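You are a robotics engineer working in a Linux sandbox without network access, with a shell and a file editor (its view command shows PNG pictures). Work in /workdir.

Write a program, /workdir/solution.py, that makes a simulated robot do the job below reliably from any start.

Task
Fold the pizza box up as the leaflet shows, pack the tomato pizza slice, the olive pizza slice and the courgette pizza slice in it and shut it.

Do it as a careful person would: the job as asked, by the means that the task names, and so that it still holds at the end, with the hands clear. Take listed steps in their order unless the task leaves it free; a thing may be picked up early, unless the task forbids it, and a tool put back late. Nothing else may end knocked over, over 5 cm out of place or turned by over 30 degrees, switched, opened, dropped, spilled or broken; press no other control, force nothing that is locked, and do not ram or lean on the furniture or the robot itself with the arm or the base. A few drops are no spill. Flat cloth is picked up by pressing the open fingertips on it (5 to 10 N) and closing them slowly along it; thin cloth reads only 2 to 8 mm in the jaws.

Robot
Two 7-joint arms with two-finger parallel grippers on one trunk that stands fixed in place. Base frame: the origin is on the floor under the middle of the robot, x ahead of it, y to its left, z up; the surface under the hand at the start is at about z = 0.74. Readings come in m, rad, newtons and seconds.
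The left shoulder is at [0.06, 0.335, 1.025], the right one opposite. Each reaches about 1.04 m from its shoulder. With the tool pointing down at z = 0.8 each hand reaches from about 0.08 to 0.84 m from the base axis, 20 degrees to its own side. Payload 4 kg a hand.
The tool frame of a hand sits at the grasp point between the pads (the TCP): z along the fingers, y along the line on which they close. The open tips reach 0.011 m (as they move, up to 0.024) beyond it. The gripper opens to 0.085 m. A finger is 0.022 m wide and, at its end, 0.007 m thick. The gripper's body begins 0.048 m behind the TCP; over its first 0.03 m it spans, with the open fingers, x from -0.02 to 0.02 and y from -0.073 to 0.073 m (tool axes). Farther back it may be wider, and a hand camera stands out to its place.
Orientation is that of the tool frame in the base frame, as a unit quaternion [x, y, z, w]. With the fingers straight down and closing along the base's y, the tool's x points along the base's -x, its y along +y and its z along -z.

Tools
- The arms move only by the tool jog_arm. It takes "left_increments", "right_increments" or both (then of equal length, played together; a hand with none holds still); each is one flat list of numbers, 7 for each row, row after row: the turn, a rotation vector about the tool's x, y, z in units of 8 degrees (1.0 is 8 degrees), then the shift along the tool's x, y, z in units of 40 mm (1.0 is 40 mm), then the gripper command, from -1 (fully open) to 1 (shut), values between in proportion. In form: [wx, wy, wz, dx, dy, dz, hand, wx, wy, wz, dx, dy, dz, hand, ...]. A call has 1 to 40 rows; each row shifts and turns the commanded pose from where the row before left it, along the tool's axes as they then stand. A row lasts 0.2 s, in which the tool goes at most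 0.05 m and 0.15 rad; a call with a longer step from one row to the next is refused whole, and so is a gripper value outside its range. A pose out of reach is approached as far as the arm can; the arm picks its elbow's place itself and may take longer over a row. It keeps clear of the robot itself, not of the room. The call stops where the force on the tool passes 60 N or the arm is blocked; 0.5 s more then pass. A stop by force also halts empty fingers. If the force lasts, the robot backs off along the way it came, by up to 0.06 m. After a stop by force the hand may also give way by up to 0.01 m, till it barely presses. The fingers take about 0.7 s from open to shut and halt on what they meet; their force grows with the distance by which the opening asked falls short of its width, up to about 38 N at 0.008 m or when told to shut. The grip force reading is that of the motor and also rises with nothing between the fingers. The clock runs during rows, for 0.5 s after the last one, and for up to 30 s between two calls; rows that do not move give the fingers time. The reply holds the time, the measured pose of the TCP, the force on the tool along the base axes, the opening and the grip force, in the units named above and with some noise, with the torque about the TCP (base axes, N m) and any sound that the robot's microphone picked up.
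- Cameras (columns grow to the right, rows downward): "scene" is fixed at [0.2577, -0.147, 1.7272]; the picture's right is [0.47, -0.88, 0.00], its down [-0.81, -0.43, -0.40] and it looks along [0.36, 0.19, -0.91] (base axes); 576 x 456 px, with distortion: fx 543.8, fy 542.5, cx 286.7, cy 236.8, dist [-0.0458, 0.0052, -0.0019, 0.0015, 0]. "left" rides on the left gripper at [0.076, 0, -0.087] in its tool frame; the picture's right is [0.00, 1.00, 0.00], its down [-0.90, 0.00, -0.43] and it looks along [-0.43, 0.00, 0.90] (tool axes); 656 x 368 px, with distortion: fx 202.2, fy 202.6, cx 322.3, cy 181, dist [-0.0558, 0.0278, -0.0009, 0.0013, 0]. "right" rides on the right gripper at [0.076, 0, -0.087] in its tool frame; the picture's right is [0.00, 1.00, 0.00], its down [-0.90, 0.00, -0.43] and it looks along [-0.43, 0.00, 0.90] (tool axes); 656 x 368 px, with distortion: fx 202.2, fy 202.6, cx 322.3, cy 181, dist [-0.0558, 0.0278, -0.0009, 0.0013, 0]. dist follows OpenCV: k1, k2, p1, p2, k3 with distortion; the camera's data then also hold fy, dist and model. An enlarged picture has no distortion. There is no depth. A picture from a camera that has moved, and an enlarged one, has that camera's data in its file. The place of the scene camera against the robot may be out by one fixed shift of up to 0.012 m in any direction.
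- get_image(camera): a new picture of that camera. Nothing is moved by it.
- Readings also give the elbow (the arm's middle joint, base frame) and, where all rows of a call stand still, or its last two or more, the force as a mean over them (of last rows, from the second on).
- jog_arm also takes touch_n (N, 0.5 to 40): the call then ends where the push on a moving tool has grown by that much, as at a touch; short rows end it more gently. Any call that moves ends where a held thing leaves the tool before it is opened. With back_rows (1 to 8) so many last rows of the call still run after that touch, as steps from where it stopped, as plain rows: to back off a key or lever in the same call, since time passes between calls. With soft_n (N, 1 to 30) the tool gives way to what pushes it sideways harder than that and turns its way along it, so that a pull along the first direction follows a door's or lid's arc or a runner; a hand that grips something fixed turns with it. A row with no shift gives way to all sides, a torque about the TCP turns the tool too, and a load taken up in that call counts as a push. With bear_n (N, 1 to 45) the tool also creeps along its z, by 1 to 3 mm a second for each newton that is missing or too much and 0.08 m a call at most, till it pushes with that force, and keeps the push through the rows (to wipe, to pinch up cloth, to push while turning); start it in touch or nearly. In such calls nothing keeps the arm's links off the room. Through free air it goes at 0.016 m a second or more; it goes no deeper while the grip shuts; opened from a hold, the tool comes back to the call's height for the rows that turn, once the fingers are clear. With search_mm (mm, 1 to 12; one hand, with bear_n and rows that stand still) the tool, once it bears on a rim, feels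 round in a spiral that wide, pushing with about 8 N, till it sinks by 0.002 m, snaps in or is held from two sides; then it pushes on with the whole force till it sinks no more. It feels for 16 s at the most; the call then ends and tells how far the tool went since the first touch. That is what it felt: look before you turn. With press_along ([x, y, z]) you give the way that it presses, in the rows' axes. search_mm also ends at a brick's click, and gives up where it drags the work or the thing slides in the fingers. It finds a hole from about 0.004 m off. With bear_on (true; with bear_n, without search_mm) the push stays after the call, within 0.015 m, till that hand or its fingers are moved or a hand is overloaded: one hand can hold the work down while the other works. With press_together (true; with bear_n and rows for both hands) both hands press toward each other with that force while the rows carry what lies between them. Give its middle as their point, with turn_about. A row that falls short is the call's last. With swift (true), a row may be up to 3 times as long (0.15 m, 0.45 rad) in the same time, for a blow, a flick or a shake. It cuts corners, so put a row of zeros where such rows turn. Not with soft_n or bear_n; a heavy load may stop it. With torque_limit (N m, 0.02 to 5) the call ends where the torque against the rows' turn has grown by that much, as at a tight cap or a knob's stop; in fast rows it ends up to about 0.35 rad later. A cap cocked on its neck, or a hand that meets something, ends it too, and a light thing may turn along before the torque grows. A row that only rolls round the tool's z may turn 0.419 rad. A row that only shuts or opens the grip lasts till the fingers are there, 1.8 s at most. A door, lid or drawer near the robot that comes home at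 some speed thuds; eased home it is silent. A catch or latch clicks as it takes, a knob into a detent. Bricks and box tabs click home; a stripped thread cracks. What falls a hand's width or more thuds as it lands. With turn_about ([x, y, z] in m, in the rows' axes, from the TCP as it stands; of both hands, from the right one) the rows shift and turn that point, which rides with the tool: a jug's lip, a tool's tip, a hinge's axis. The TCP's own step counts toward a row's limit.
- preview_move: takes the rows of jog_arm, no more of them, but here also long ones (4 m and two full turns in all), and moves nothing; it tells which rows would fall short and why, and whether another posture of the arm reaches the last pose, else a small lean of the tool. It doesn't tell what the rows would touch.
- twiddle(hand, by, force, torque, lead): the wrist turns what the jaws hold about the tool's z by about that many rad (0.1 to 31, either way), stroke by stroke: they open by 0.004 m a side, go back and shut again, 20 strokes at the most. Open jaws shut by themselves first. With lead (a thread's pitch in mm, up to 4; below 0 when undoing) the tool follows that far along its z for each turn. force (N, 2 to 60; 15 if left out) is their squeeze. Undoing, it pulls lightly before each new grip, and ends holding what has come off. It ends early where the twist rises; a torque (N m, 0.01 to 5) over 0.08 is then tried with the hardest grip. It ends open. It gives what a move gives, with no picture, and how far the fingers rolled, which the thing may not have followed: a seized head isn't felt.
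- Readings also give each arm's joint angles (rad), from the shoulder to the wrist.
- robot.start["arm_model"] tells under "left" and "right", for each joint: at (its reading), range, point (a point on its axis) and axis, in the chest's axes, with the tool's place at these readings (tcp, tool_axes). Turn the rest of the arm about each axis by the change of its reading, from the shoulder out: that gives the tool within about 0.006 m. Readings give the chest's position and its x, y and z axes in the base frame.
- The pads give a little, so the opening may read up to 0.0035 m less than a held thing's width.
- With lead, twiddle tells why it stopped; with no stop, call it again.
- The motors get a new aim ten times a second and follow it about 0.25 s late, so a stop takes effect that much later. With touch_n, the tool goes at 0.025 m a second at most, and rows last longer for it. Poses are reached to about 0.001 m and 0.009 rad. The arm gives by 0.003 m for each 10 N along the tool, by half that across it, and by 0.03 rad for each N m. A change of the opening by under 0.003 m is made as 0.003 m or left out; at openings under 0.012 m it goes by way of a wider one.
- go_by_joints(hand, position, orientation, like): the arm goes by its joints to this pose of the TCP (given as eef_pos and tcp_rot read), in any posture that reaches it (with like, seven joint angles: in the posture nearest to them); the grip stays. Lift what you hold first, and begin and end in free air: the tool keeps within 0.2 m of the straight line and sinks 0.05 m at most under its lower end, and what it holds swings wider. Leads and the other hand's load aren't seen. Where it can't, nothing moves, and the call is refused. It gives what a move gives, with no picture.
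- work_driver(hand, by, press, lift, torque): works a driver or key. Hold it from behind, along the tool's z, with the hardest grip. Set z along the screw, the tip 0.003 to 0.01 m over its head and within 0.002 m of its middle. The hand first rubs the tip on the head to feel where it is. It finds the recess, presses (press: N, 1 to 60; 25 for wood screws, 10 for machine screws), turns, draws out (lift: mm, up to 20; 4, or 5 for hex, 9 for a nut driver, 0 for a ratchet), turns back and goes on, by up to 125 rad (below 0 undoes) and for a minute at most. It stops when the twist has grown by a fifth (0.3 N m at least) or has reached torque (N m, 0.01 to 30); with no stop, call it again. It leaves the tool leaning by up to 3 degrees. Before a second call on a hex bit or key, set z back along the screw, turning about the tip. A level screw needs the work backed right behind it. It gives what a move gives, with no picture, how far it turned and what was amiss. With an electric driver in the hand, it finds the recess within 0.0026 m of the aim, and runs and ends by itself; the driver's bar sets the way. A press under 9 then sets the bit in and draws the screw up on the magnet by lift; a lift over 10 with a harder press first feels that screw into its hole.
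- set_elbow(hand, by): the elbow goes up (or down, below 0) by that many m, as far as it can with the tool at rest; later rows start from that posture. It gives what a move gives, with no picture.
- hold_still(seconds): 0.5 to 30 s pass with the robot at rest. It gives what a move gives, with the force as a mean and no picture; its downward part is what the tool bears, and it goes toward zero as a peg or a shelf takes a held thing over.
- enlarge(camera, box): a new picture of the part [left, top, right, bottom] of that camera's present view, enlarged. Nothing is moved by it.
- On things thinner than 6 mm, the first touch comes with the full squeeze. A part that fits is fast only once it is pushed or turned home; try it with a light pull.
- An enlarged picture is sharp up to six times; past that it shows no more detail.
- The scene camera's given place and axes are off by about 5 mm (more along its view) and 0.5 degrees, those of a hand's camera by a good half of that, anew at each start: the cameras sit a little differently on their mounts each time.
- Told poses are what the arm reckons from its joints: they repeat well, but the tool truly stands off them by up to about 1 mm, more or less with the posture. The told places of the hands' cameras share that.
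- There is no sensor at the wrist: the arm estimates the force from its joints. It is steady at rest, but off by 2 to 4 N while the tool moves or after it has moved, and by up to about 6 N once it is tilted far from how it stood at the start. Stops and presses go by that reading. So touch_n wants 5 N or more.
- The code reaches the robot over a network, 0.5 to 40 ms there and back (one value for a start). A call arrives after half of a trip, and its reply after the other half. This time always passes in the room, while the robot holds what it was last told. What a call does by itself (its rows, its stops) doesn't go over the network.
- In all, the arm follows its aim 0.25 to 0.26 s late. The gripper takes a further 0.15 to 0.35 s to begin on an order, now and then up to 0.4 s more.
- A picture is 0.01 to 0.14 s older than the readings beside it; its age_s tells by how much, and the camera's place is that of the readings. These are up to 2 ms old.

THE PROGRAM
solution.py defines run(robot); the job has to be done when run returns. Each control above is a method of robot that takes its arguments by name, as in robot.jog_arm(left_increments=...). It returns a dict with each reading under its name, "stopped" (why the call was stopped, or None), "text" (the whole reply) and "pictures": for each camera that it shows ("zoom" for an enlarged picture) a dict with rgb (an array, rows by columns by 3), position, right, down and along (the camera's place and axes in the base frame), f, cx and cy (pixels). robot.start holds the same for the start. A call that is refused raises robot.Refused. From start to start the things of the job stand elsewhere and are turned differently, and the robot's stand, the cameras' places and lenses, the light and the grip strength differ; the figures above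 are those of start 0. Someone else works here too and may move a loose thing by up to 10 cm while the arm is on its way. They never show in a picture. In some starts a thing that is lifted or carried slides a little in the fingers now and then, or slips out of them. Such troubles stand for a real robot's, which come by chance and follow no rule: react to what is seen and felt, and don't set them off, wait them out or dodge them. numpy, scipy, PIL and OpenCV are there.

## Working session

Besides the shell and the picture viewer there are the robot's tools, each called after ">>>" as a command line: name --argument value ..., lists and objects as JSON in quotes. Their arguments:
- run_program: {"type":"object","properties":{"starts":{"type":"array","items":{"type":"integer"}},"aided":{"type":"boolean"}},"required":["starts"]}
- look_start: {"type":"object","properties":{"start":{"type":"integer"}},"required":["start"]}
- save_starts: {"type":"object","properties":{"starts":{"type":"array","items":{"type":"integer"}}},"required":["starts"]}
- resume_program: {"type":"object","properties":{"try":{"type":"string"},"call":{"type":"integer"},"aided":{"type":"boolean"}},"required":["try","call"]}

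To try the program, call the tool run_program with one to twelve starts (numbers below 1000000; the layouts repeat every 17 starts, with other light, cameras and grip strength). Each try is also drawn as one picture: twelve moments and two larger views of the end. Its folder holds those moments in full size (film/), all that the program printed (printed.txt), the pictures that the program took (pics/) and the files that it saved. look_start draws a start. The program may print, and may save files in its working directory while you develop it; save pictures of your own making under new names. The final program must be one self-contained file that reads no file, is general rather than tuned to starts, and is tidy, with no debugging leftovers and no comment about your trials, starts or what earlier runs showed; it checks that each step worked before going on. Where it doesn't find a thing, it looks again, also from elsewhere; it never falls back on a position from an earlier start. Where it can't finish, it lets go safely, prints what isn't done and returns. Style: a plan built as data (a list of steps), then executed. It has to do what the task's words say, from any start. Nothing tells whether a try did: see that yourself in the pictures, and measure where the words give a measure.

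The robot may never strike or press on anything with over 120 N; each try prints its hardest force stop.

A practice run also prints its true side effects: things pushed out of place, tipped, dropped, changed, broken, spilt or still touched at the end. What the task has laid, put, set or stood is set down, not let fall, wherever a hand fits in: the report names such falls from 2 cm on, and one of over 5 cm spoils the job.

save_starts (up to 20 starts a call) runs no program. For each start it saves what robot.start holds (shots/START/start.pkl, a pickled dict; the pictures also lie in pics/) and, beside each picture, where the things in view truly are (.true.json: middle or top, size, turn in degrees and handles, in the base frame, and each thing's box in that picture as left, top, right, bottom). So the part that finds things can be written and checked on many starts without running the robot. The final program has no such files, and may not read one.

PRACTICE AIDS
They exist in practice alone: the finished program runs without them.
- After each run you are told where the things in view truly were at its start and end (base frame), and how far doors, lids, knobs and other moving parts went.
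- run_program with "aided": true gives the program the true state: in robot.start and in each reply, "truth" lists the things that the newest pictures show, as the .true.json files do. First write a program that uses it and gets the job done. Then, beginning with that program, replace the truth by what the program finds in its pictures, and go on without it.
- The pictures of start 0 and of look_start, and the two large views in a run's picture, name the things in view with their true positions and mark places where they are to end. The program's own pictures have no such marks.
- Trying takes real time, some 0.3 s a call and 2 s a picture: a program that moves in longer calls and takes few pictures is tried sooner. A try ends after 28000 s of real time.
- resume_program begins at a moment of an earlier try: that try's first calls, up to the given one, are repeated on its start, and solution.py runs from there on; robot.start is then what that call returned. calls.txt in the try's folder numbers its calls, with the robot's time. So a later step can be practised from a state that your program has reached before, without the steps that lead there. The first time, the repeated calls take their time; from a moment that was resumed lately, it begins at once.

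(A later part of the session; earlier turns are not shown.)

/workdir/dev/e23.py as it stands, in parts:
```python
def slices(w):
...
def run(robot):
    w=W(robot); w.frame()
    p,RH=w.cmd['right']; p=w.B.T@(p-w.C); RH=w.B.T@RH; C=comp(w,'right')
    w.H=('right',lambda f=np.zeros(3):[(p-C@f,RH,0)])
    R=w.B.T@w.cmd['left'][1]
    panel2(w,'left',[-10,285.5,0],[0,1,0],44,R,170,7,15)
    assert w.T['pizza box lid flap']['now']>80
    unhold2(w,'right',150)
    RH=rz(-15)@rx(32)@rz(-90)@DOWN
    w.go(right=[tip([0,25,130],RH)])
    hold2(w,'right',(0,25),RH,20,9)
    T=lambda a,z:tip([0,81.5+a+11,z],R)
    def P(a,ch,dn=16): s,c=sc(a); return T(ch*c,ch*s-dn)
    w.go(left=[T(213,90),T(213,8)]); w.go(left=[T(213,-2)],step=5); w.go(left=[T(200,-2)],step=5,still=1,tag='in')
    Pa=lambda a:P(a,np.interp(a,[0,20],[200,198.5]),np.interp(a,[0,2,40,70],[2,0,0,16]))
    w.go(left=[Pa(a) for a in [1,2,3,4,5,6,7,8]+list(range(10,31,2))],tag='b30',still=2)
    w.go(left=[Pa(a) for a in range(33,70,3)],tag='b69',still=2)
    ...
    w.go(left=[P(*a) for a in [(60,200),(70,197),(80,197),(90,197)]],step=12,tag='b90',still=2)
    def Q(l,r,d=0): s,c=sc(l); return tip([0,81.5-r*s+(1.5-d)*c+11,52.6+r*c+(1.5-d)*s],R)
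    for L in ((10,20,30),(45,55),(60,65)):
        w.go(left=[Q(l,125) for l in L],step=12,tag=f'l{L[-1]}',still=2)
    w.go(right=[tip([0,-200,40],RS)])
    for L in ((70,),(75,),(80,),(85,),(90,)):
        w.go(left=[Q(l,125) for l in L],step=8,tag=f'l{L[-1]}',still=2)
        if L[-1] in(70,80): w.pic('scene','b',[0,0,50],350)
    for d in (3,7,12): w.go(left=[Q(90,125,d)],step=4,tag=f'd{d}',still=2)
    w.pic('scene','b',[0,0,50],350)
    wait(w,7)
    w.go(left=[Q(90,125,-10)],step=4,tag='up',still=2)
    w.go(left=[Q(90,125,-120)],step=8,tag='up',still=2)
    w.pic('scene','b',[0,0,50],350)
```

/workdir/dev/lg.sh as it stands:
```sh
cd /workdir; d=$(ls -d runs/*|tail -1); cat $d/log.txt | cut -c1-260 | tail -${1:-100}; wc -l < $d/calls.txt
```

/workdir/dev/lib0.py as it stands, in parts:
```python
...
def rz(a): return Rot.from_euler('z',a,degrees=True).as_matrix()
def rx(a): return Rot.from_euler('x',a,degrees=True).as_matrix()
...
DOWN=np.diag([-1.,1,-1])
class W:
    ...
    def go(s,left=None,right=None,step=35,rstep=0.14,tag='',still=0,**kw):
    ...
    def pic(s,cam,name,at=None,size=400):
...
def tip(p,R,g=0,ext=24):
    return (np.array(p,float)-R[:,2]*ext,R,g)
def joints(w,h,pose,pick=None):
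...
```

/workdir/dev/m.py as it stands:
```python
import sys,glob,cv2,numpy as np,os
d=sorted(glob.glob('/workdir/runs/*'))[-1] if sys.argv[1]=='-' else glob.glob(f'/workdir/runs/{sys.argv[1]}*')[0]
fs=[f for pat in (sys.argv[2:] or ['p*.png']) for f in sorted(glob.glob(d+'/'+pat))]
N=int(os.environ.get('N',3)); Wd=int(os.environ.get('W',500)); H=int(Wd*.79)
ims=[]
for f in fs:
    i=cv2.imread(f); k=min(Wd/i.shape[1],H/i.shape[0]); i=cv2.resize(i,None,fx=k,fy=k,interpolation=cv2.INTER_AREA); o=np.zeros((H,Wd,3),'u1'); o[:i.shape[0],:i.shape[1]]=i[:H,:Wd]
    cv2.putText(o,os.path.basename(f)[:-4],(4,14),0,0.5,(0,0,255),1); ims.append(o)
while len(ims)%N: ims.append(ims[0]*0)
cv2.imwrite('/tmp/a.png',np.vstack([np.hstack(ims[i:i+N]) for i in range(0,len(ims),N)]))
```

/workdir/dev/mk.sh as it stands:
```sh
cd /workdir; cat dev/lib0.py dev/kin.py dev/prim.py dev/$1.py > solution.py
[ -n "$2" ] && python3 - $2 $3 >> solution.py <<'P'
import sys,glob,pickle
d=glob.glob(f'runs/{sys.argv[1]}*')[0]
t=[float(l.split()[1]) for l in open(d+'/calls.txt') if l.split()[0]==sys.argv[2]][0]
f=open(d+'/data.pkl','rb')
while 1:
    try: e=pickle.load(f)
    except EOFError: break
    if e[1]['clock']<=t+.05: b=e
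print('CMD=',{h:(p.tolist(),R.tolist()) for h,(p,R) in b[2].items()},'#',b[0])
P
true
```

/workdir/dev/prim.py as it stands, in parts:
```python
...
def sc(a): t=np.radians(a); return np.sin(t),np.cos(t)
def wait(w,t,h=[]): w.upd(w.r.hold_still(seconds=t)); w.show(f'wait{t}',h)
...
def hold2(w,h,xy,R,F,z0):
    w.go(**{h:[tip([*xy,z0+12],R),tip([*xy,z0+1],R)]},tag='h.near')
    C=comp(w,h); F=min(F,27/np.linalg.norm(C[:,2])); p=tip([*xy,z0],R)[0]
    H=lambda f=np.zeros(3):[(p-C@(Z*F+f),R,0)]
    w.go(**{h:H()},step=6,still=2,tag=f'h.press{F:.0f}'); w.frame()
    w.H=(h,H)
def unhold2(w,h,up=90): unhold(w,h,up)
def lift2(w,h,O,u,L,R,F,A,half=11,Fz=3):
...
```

```bash
cd /workdir
python3 - <<'P'
s=open('/workdir/dev/e23.py').read()
a=s.index("    RH=rz(-15)@rx(32)"); b=s.index("    for d in (3,7,12)")
s=s[:a]+'''    RH=rx(38)@rz(90)@DOWN; X=-72
    w.go(right=[tip([-20,-30,200],w.B.T@w.cmd['right'][1])]); joints(w,'right',tip([-91.5,-30,130],RH))
    hold2(w,'right',(-91.5,-25),RH,22,60)
    lift2(w,'left',[X,132.6,0],[0,1,0],154.5,R,8,list(range(1,8))+list(range(8,51,2)),Fz=1)
    def K(y,z,t): R=rx(-t)@rz(-90)@DOWN; return tip(np.array([X,y,z])+11*R[:,0],R)
    def Q(b,l,r,d=0):
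        s,c=sc(b); S,C=sc(b+l); return K(81.5+51.1*c+r*C+(1.5-d)*S,1.5+51.1*s+r*S-(1.5-d)*C,np.clip(120-b-l,0,55))
    w.go(left=[K(305,36,0),K(305,36,55)],tag='tilt')
    w.go(left=[K(262,36,55)]+[Q(0,l,135) for l in(20,30,40,50,60)],step=15,tag='l60',still=2)
    w.go(left=[Q(0,60,55)],step=15,tag='r55',still=2); w.pic('scene','b',[0,60,100],500)
    for B in ((5,10,15,20,30),(40,50,60),(70,80,90)):
        w.go(left=[Q(b,np.interp(b,[0,20],[60,48]),55) for b in B],step=12,tag=f'b{B[-1]}',still=2)
    assert w.T['pizza box back wall']['now']>50
    w.pic('scene','b',[0,60,100],500)
    wait(w,7)
    w.go(left=[Q(b,l,55) for b,l in((80,40),(70,30),(55,25),(45,20))],step=12,tag='rel',still=2)
    unhold2(w,'right',100); w.go(right=[tip([-91.5,-200,170],RH)])
    slices(w)
    w.go(right=[tip([-30,-150,170],w.B.T@w.cmd['right'][1])]); joints(w,'right',tip([-91.5,-60,130],RH))
    hold2(w,'right',(-91.5,-40),RH,15,60)
    w.go(left=[Q(b,l,55) for b,l in((55,25),(65,35),(75,42),(90,48))],step=12,tag='b90',still=2)
    unhold2(w,'right',20); w.go(right=[tip([-130,-200,120],RH)],tag='out')
    X=0
    def Q2(l,r,d=0): return Q(90,l,r,d)
    X=-72
    for L in (((55,65),(60,70),(65,80)),((70,85),),((75,90),),((80,95),),((85,100),),((90,105),)):
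        w.go(left=[Q2(*l) for l in L],step=8,tag=f'l{L[-1]}',still=2)
        if L[-1][0] in(70,80): w.pic('scene','b',[0,0,50],350)
    Q_=Q; Q=lambda l,r,d=0:Q_(90,l,105,d)
'''+s[b:]
s=s.replace("def Q2(l,r,d=0): return Q(90,l,r,d)","def Q2(l,r,d=0,Q=Q): return Q(90,l,r,d)")
open('/workdir/dev/e23.py','w').write(s)
P
sh dev/mk.sh e23 034 173
```

```text
(no output)
```

>>> resume_program --try "034_start11" --call 173 --aided true

```text
start 11: the program crashed; ended at 558 s after 40 calls; force stops 0; side effects: pizza tomato is still touched; picture: runs/037_start11/film.png
truly, at the start (base frame, m): pizza box middle [0.589, 0.226, 0.741], turned 0.0 degrees; tomato pizza slice middle [0.524, -0.095, 0.762], turned -154.0 degrees; pizza box inside top [0.589, 0.227, 0.743], turned 0.0 degrees; olive pizza slice middle [0.555, -0.167, 0.762], turned -160.0 degrees; courgette pizza slice middle [0.585, -0.239, 0.762], turned -160.0 degrees; pizza board middle [0.555, -0.167, 0.746], turned -157.0 degrees; pizza box back wall middle [0.589, 0.333, 0.741], turned to -0.0 degrees (shut 90.0, open 0.0); pizza box left back ear middle [0.472, 0.332, 0.741], turned to 0.0 degrees (shut 90.0, open 0.0); pizza box left side middle [0.472, 0.225, 0.741], turned to 0.0 degrees (shut 90.0, open 0.0); pizza box lid middle [0.588, 0.435, 0.741], turned to 0.0 degrees (shut 90.0, open 0.0); pizza box left lid wing middle [0.482, 0.438, 0.741], turned to 0.0 degrees (shut 90.0, open 0.0); pizza box right back ear middle [0.706, 0.333, 0.741], turned to 0.0 degrees (shut 90.0, open 0.0); pizza box right side middle [0.706, 0.226, 0.741], turned to 0.0 degrees (shut 90.0, open 0.0); pizza box right lid wing middle [0.695, 0.439, 0.741], turned to 0.0 degrees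 (shut 90.0, open 0.0); pizza box front wall middle [0.59, 0.118, 0.741], turned to -0.0 degrees (shut 90.0, open 0.0); pizza box left front ear middle [0.473, 0.118, 0.741], turned to -0.0 degrees (shut 90.0, open 0.0)
truly, at the end (base frame, m): pizza box middle [0.594, 0.21, 0.741], turned 9.0 degrees; tomato pizza slice middle [0.524, -0.095, 0.762], turned -154.0 degrees; pizza box inside top [0.594, 0.211, 0.743], turned 9.0 degrees; olive pizza slice middle [0.555, -0.167, 0.762], turned -160.0 degrees; courgette pizza slice middle [0.585, -0.239, 0.762], turned -160.0 degrees; pizza box left lid wing middle [0.49, 0.326, 0.859], turned to 95.2 degrees (shut 90.0, open 0.0); pizza box lid middle [0.572, 0.355, 0.848], turned to 21.7 degrees (shut 90.0, open 0.0); pizza board middle [0.555, -0.167, 0.746], turned -157.0 degrees; pizza box left back ear middle [0.519, 0.279, 0.767], turned to 86.5 degrees (shut 90.0, open 0.0); pizza box lid flap middle [0.57, 0.365, 0.923], turned to 99.7 degrees (shut 90.0, open 0.0); pizza box back wall middle [0.579, 0.308, 0.76], turned to 45.2 degrees (shut 90.0, open 0.0); pizza box right lid wing middle [0.659, 0.352, 0.859], turned to 93.2 degrees (shut 90.0, open 0.0); pizza box right back ear middle [0.644, 0.297, 0.767], turned to 88.4 degrees (shut 90.0, open 0.0); pizza box left side middle [0.503, 0.196, 0.767], turned to 89.7 degrees (shut 90.0, open 0.0); pizza box left front ear middle [0.544, 0.123, 0.767], turned to 89.6 degrees (shut 90.0, open 0.0); pizza box right side middle [0.684, 0.223, 0.767], turned to 89.8 degrees (shut 90.0, open 0.0)
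truly, parts that move: pizza box back wall turns from 90 (shut) to 0 (open) degrees: -0 at the start, -0 to 90.5 on the way, 45.2 at the end; pizza box left back ear turns from 90 (shut) to 0 (open) degrees: 0 at the start, 0 to 90 on the way, 86.5 at the end; pizza box left side turns from 90 (shut) to 0 (open) degrees: 0 at the start, 0 to 89.8 on the way, 89.7 at the end; pizza box lid turns from 90 (shut) to 0 (open) degrees: 0 at the start, 0 to 50.2 on the way, 21.7 at the end; pizza box left lid wing turns from 90 (shut) to 0 (open) degrees: 0 at the start, 0 to 95.3 on the way, 95.2 at the end; pizza box right back ear turns from 90 (shut) to 0 (open) degrees: 0 at the start, 0 to 90.1 on the way, 88.4 at the end; pizza box right side turns from 90 (shut) to 0 (open) degrees: 0 at the start, 0 to 89.8 on the way, 89.8 at the end; pizza box right lid wing turns from 90 (shut) to 0 (open) degrees: 0 at the start, 0 to 93.3 on the way, 93.2 at the end
Traceback (most recent call last):
  File "solution.py", line 294, in run
    slices(w)
    ~~~~~~^^^
  File "solution.py", line 263, in slices
    w.go(right=[G(c,Rp,47)],still=3); w.go(right=[G(c,Rp,g)],still=4,tag='grip')
                                      ~~~~^^^^^^^^^^^^^^^^^^^^^^^^^^^^^^^^^^^^^^
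  File "solution.py", line 50, in go
    if r['stopped'] and not getattr(s,'lenient',0): raise SystemError('stop')
                                                    ^^^^^^^^^^^^^^^^^^^^^^^^^
SystemError: stop
```

```bash
cd /workdir; sh dev/lg.sh | cut -c1-150 | tail -n +14 | grep -v -e p.above -e p.down -e p.up -e joints -e "^[0-9]*  ";  N=3 W=500 python3 dev/m.py - 2>/dev/null
```

```text
497 h.near r: e-0.0,-0.6,-0.3 F-1.6,2.9,0.1  | 
499 h.press22 r: e4.4,1.9,16.2 r1.2 F0.4,2.5,19.4  | 
504 p.in l: e1.4,3.3,2.2 F0.3,5.3,3.8 r: e4.8,0.5,16.1 r1.2 F0.5,0.0,19.3  | 
507 p.lift l: e0.6,4.1,1.5 F0.3,7.0,0.3 r: e4.7,0.5,16.1 r1.2 F0.4,-0.3,19.4  | bw=7.3 l=10.3
511 p.lift l: e0.9,1.7,2.8 F1.2,3.6,2.5 r: e4.5,0.9,16.2 r1.2 F0.3,-0.2,19.5  | bw=0 l=50.2
517 p.rel l: e0.5,0.9,1.1 F0.5,-0.3,0.0 r: e4.2,1.9,16.2 r1.2 F0.5,1.1,19.1  | iw=86.0 l=17.9
520 tilt l: e1.5,-0.1,0.9 F1.6,1.5,-0.4  | 
523 l60 l: e0.6,0.4,1.2 F1.0,2.6,-2.0  | bw=11.1 l=45.8
525 r55 l: e0.9,0.8,0.8 F1.4,3.0,-1.1  | bw=10.4 llw=95.2 l=41.2 rlw=93.2
527 b30 l: e0.8,0.6,2.1 F1.4,2.7,-0.9  | bw=33.3 lbe=85.1 lfe=89.6 ls=89.7 l=40.8
529 b60 l: e0.7,1.1,1.7 F1.0,1.9,-0.7  | bw=61.4 lbe=87.8 l=42.9
531 b90 l: e0.9,1.2,1.9 F0.5,2.1,0.5  | bw=90.5 lbe=90.0 l=44.1 rbe=90.1
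539 wait7  | l=44.0
542 rel l: e0.7,0.6,1.0 F1.0,0.6,0.2  | bw=45.6 lbe=86.5 l=21.8
545 unhold r: e-0.3,0.2,0.1 F-0.9,2.4,0.0  | bw=45.2 l=21.7 rbe=88.4
558 grip r: e-0.2,0.2,-0.6 F0.1,2.8,-0.8 o40.9/0.0  STOP stopped in row 5 (right hand): the held thing left the tool; the commanded pose is now the me
213
```

```bash
cd /workdir; ls; ls dev; ls runs 2>/dev/null | tail -5
```

```text
dev
pics
runs
shots
solution.py
start0
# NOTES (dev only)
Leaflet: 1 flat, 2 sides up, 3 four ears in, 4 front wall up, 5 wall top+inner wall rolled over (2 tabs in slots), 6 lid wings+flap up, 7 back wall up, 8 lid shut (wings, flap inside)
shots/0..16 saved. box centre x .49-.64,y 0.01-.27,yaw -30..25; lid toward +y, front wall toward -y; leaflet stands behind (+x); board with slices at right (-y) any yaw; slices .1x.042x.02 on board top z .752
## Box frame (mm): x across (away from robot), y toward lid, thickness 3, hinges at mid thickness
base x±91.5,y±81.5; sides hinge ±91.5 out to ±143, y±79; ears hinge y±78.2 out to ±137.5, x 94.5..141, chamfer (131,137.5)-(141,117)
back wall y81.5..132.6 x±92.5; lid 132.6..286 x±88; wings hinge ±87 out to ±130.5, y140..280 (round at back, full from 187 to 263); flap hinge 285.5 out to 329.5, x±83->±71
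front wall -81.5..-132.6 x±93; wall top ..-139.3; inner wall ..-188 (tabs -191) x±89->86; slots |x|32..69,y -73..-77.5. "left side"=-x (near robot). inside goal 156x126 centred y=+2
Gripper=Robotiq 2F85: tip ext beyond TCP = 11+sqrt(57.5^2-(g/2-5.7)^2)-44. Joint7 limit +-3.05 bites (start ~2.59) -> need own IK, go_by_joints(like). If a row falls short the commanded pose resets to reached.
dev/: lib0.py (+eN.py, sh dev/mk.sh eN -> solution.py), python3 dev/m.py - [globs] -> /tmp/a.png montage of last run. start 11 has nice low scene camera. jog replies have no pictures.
dev/kin.py FK accurate to 0.5mm. Reach pointing down ~730mm from shoulder (60,+-335). Measured TCP includes deflection (contact = pose error; ~2.5N/mm along tool, 1.5 across). closed tip touches table at TCP z=764.0
sh dev/lg.sh prints log.txt of last run (print is redirected). Lifting a flat panel by friction on its edge with 3N fails (only 1.5deg).
e1.py
e10.py
e11.py
e12.py
e13.py
e14.py
e15.py
e16.py
e17.py
e18.py
e19.py
e2.py
e20.py
e21.py
e22.py
e23.py
e3.py
e4.py
e5.py
e6.py
e7.py
e8.py
e9.py
kin.py
lg.sh
lib0.py
m.py
mk.sh
ortho_raw.png
prim.py
033_start11
034_start11
035_start11
036_start11
037_start11
```

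```bash
cd /workdir/dev; cat lib0.py; cat kin.py | head -120; cat mk.sh lg.sh
```

```text
import numpy as np, cv2, pickle
from scipy.spatial.transform import Rotation as Rot, Slerp
np.set_printoptions(precision=1,suppress=True,linewidth=200)
_p=print
def print(*a): _p(*a,file=open('log.txt','a'))
def rz(a): return Rot.from_euler('z',a,degrees=True).as_matrix()
def rx(a): return Rot.from_euler('x',a,degrees=True).as_matrix()
def ry(a): return Rot.from_euler('y',a,degrees=True).as_matrix()
DOWN=np.diag([-1.,1,-1])
class W:
    def __init__(s,robot):
        s.r=robot; s.last=robot.start; s.T={}; s.n=0
        s.upd(robot.start)
        s.cmd={h:s.meas(h) for h in('left','right')}
        if 'CMD' in globals(): s.cmd={h:(np.array(p),np.array(R)) for h,(p,R) in CMD.items()}
        s.g={h:(85 if s.last[h+'_opening']>0.084 else 0 if s.last[h+'_opening']<0.002 else s.last[h+'_opening']*1000) for h in('left','right')}
    def upd(s,r):
        if 'left_eef_pos' in r: s.last=r
        s.now={}
        for t in r.get('truth',[]): s.T[t['name']]=t; s.now[t['name']]=t
    def meas(s,h): return np.array(s.last[h+'_eef_pos'])*1000,Rot.from_quat(s.last[h+'_tcp_rot']).as_matrix()
    def frame(s):
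        b=s.T['pizza box']; s.C=np.array(b['centre'])*1000; s.C[2]=740; s.B=rz(b['yaw'])
        pv={'left side':(-91.5,0),'right side':(91.5,0),'front wall':(0,-81.5),'back wall':(0,81.5)}
        A=[(0,0)];Q=[s.C[:2].copy()]
        for k,v in pv.items():
            if 'pizza box '+k in s.now: A.append(v); Q.append(np.array(s.now['pizza box '+k]['pivot'][:2])*1000)
        if len(A)>3:
            A=np.array(A)@[1,1j];Q=np.array(Q)@[1,1j]; z=np.vdot(A-A.mean(),Q-Q.mean()); z/=abs(z); c=Q.mean()-z*A.mean()
            s.C[:2]=c.real,c.imag; s.B=rz(np.degrees(np.angle(z)))
    def rows(s,h,way,step,rstep):
        p,R=s.cmd[h]; g=s.g[h]; out=[]
        for w in way:
            p1=s.C+s.B@np.array(w[0],float); R1=s.B@w[1]; g=w[2] if len(w)>2 else g
            rv=Rot.from_matrix(R.T@R1).as_rotvec()
            n=int(max(1,np.ceil(np.linalg.norm(p1-p)/step),np.ceil(np.linalg.norm(rv)/rstep)))
            d=(p1-p)/n
            for i in range(n):
                out.append(list(np.degrees(rv/n)/8)+list(R.T@d/40)+[1-2*g/85]); R=R@Rot.from_rotvec(rv/n).as_matrix(); p=p+d
        s.cmd[h]=(p,R); s.g[h]=g
        return out
    def go(s,left=None,right=None,step=35,rstep=0.14,tag='',still=0,**kw):
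        rows={h:s.rows(h,w,step,rstep) for h,w in(('left',left),('right',right)) if w}
        n=max(map(len,rows.values()))+still
        for h in rows: rows[h]+=[[0]*6+[rows[h][-1][6]]]*(n-len(rows[h]))
        for i in range(0,n,40):
            r=s.r.jog_arm(**{h+'_increments':[float(x) for row in rows[h][i:i+40] for x in row] for h in rows},**kw); s.upd(r)
            if r['stopped']: break
        s.show(tag,rows)
        if r['stopped'] and not getattr(s,'lenient',0): raise SystemError('stop')
        for h in rows:
            if np.linalg.norm(s.meas(h)[0]-s.cmd[h][0])>45: print('RESET',h); s.cmd[h]=s.meas(h)
        return r
    def show(s,tag,hands=('left','right')):
        r=s.last; o=f"{r['clock']:.0f} {tag} "
        f=lambda v:','.join(f'{x:.1f}' for x in v)
        for h in hands:
            p,R=s.meas(h); e=s.B.T@(p-s.cmd[h][0]); ra=np.degrees(Rot.from_matrix(R.T@s.cmd[h][1]).magnitude())
            o+=f"{h[0]}: e{f(e)}"+(f" r{ra:.1f}" if ra>.7 else '')+f" F{f(s.B.T@r[h+'_ft_force'])} "+(f"o{r[h+'_opening']*1000:.1f}/{r[h+'_finger_force']} " if .001<r[h+'_opening']<.084 else '')
        if r['stopped']: o+=' STOP '+str(r['stopped'])
        for k in r:
            if not any(x in k for x in('left','right','chest','truth','pictures','text','clock','stop','arm_model')): o+=f' {k}={r[k]}'
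        print(o,s.ang())
        pickle.dump((tag,{k:v for k,v in r.items() if k not in('pictures','text','truth')},dict(s.cmd)),open('data.pkl','ab'))
    def ang(s):
        b=s.now.get('pizza box'); d={''.join(w[0] for w in k.split()[2:]):round(t['now'],1) if abs(t['now'])>.4 else 0 for k,t in sorted(s.now.items()) if 'now' in t}
        if b: d['box']=f"{b['centre'][0]*1000:.0f},{b['centre'][1]*1000:.0f},{b['yaw']},{b['tilt']}"
        if not hasattr(s,'old'): s.old={}
        o=' '.join(f'{k}={v}' for k,v in d.items() if s.old.get(k,0)!=v); s.old.update(d); return '| '+o
    def pic(s,cam,name,at=None,size=400):
        if at is None: r=s.r.get_image(camera=cam); p=r['pictures'][cam]
        else:
            if not hasattr(s,'sc'): s.sc=s.r.get_image(camera='scene')['pictures']['scene']
            c=s.sc; D=(s.C+s.B@np.array(at,float))/1000-c['position']; z=D@c['along']
            u=c['f']*(D@c['right'])/z+c['cx']; v=c['f']*(D@c['down'])/z+c['cy']; w=c['f']*size/2000/z
            r=s.r.enlarge(camera='scene',box=[int(max(0,u-w)),int(max(0,v-w*.79)),int(min(576,u+w)),int(min(456,v+w*.79))]); p=r['pictures']['zoom']
        s.upd(r); s.n+=1
        cv2.imwrite(f'p{s.n:02d}_{name}.png',cv2.cvtColor(p['rgb'],cv2.COLOR_RGB2BGR))
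        pickle.dump((p,{k:v for k,v in s.last.items() if k!='pictures'},s.T),open(f'p{s.n:02d}_{name}.pkl','wb'))
def tip(p,R,g=0,ext=24):
    return (np.array(p,float)-R[:,2]*ext,R,g)
def joints(w,h,pose,pick=None):
    K=Kin(MODEL,h)
    p=w.C+w.B@pose[0]; R=w.B@pose[1]; sg=1 if h=='left' else -1
    def sc(q):
        P=K.fk(q)[2]; d=P[5]-P[1]; n=np.cross([0,0,1],d); n/=np.linalg.norm(n)
        return min(K.margin(q),0.6)+0.15*min(3.05-abs(q[6]),2)+0.15*min(3.05-abs(q[4]),1.5)+min(0,sg*(P[3]-P[1])@n)/200+min(0,P[3][2]-1050)/200
    q=max(K.postures(p,R,60),key=sc)
    r=w.r.go_by_joints(hand=h,position=list(p/1000),orientation=list(Rot.from_matrix(R).as_quat()),like=list(q)); w.upd(r); w.cmd[h]=(p,R)
    w.show('joints',[h])
def ext(g): return 11+np.sqrt(57.5**2-(g/2-5.7)**2)-44
def fing(p,R,g,side):
    return (np.array(p,float)-R[:,2]*ext(g)-side*R[:,1]*g/2,R,g)
def rodr(a,t):
    K=np.array([[0,-a[2],a[1]],[a[2],0,-a[0]],[-a[1],a[0],0]])
    return np.eye(3)+np.sin(t)*K+(1-np.cos(t))*K@K
class Kin:
    def __init__(s,start,h):
        m=start['arm_model'][h]; A=np.array(start['chest axes']).T; c=np.array(start['chest position'])
        s.q0=np.array(m['at']); s.lo,s.hi=np.array(m['range']).T
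        s.P=(np.array(m['point'])@A.T+c)*1000; s.A=np.array(m['axis'])@A.T; s.A/=np.linalg.norm(s.A,axis=1)[:,None]
        s.t=(A@m['tcp']+c)*1000; s.R=A@np.array(m['tool_axes']).T
    def fk(s,q):
        R=np.eye(3); t=np.zeros(3); P=np.zeros((7,3)); A=np.zeros((7,3))
        for i in range(7):
            P[i]=R@s.P[i]+t; A[i]=R@s.A[i]
            R=R@rodr(s.A[i],q[i]-s.q0[i]); t=P[i]-R@s.P[i]
        return R@s.t+t,R@s.R,P,A
    def ik(s,q,p,R,n=30):
        q=np.array(q,float)
        for _ in range(n):
            t,Q,P,A=s.fk(q)
            e=np.r_[(p-t)/1000,0.3*Rot.from_matrix(R@Q.T).as_rotvec()]
            if np.linalg.norm(e)<3e-4: return q
            J=np.vstack([np.cross(A,t-P).T/1000,0.3*A.T])
            d=J.T@np.linalg.solve(J@J.T+1e-4*np.eye(6),e)
            q+=d*min(1,0.5/np.abs(d).max())
        return None
    def margin(s,q): return min((q-s.lo).min(),(s.hi-q).min())
    def postures(s,p,R,n=40):
        rng=np.random.default_rng(0); out=[]
        for _ in range(n):
            q=s.ik(rng.uniform([-1.5,.2,-2.5,.6,-2.5,-1.8,-3],[1.5,1.6,1,2,2.5,1.8,3]),p,R)
            if q is None: continue
            q=(q+np.pi)%(2*np.pi)-np.pi
            if s.margin(q)>0 and q[1]>0: out.append(q)
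        return out
MODEL={'arm_model': {'left': {'at': [-0.5688, 0.69447, -1.07687, 1.45944, 0.61401, 1.35211, 2.59967], 'range': [[-3.05433, 3.05433], [-2.19911, 2.19911], [-3.05433, 3.05433], [0.03491, 2.53073], [-3.05433, 3.05433], [-2.04204, 2.04204], [-3.05433, 3.05433]], 'point': [[0.06, 0.33, -0.1284], [0.0571, 0.3345, 0.0], [0.1671, 0.4124, 0.1617], [0.2786, 0.4801, 0.3269], [0.4508, 0.3701, 0.2854], [0.5393, 0.3166, 0.2625], [0.5392, 0.3162, 0.0951]], 'axis': [[0.0, 0.0, -1.0], [-0.5386, 0.8426, 0.0], [0.5392, 0.3447, 0.7684], [0.3147, 0.7638, -0.5635], [0.8362, -0.504, -0.2162], [0.516, 0.8566, -0.0012], [0.0, -0.0014, -1.0]], 'slides': [False, False, False, False, False, False, False], 'tcp': [0.5392, 0.316, -0.047], 'tool_axes': [[-1.0, 0.0003, 0.0], [0.0003, 1.0, -0.0014], [0.0, -0.0014, -1.0]]}, 'right': {'at': [-0.36268, 0.60092, -1.0013, 1.56573, 0.5229, 1.26414, 2.42199], 'range': [[-3.05433, 3.05433], [-2.19911, 2.19911], [-3.05433, 3.05433], [0.03491, 2.53073], [-3.05433, 3.05433], [-2.04204, 2.04204], [-3.05433, 3.05433]], 'point': [[0.06, -0.33, -0.1284], [0.0581, -0.335, 0.0], [0.1671, -0.3832, 0.1735], [0.2754, -0.4206, 0.3501], [0.4219, -0.2848, 0.2904], [0.4978, -0.2181, 0.2586], [0.4979, -0.2179, 0.0911]], 'axis': [[0.0, 0.0, 1.0], [0.3548, 0.9349, 0.0], [-0.5287, 0.2006, -0.8248], [-0.4581, 0.7506, 0.4762], [-0.7173, -0.6285, 0.3007], [-0.6591, 0.7521, -0.0001], [-0.001, -0.0007, 1.0]], 'slides': [False, False, False, False, False, False, False], 'tcp': [0.498, -0.2178, -0.0509], 'tool_axes': [[-1.0, 0.0001, -0.001], [0.0001, 1.0, 0.0007], [0.001, 0.0007, -1.0]]}}, 'chest axes': [[1.0, 0.0004, 0.0], [-0.0004, 1.0, 0.0], [0.0, 0.0, 1.0]], 'chest position': [0.0001, 0.0001, 1.0247]}
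cd /workdir; cat dev/lib0.py dev/kin.py dev/prim.py dev/$1.py > solution.py
[ -n "$2" ] && python3 - $2 $3 >> solution.py <<'P'
import sys,glob,pickle
d=glob.glob(f'runs/{sys.argv[1]}*')[0]
t=[float(l.split()[1]) for l in open(d+'/calls.txt') if l.split()[0]==sys.argv[2]][0]
f=open(d+'/data.pkl','rb')
while 1:
    try: e=pickle.load(f)
    except EOFError: break
    if e[1]['clock']<=t+.05: b=e
print('CMD=',{h:(p.tolist(),R.tolist()) for h,(p,R) in b[2].items()},'#',b[0])
P
true
cd /workdir; d=$(ls -d runs/*|tail -1); cat $d/log.txt | cut -c1-260 | tail -${1:-100}; wc -l < $d/calls.txt
```

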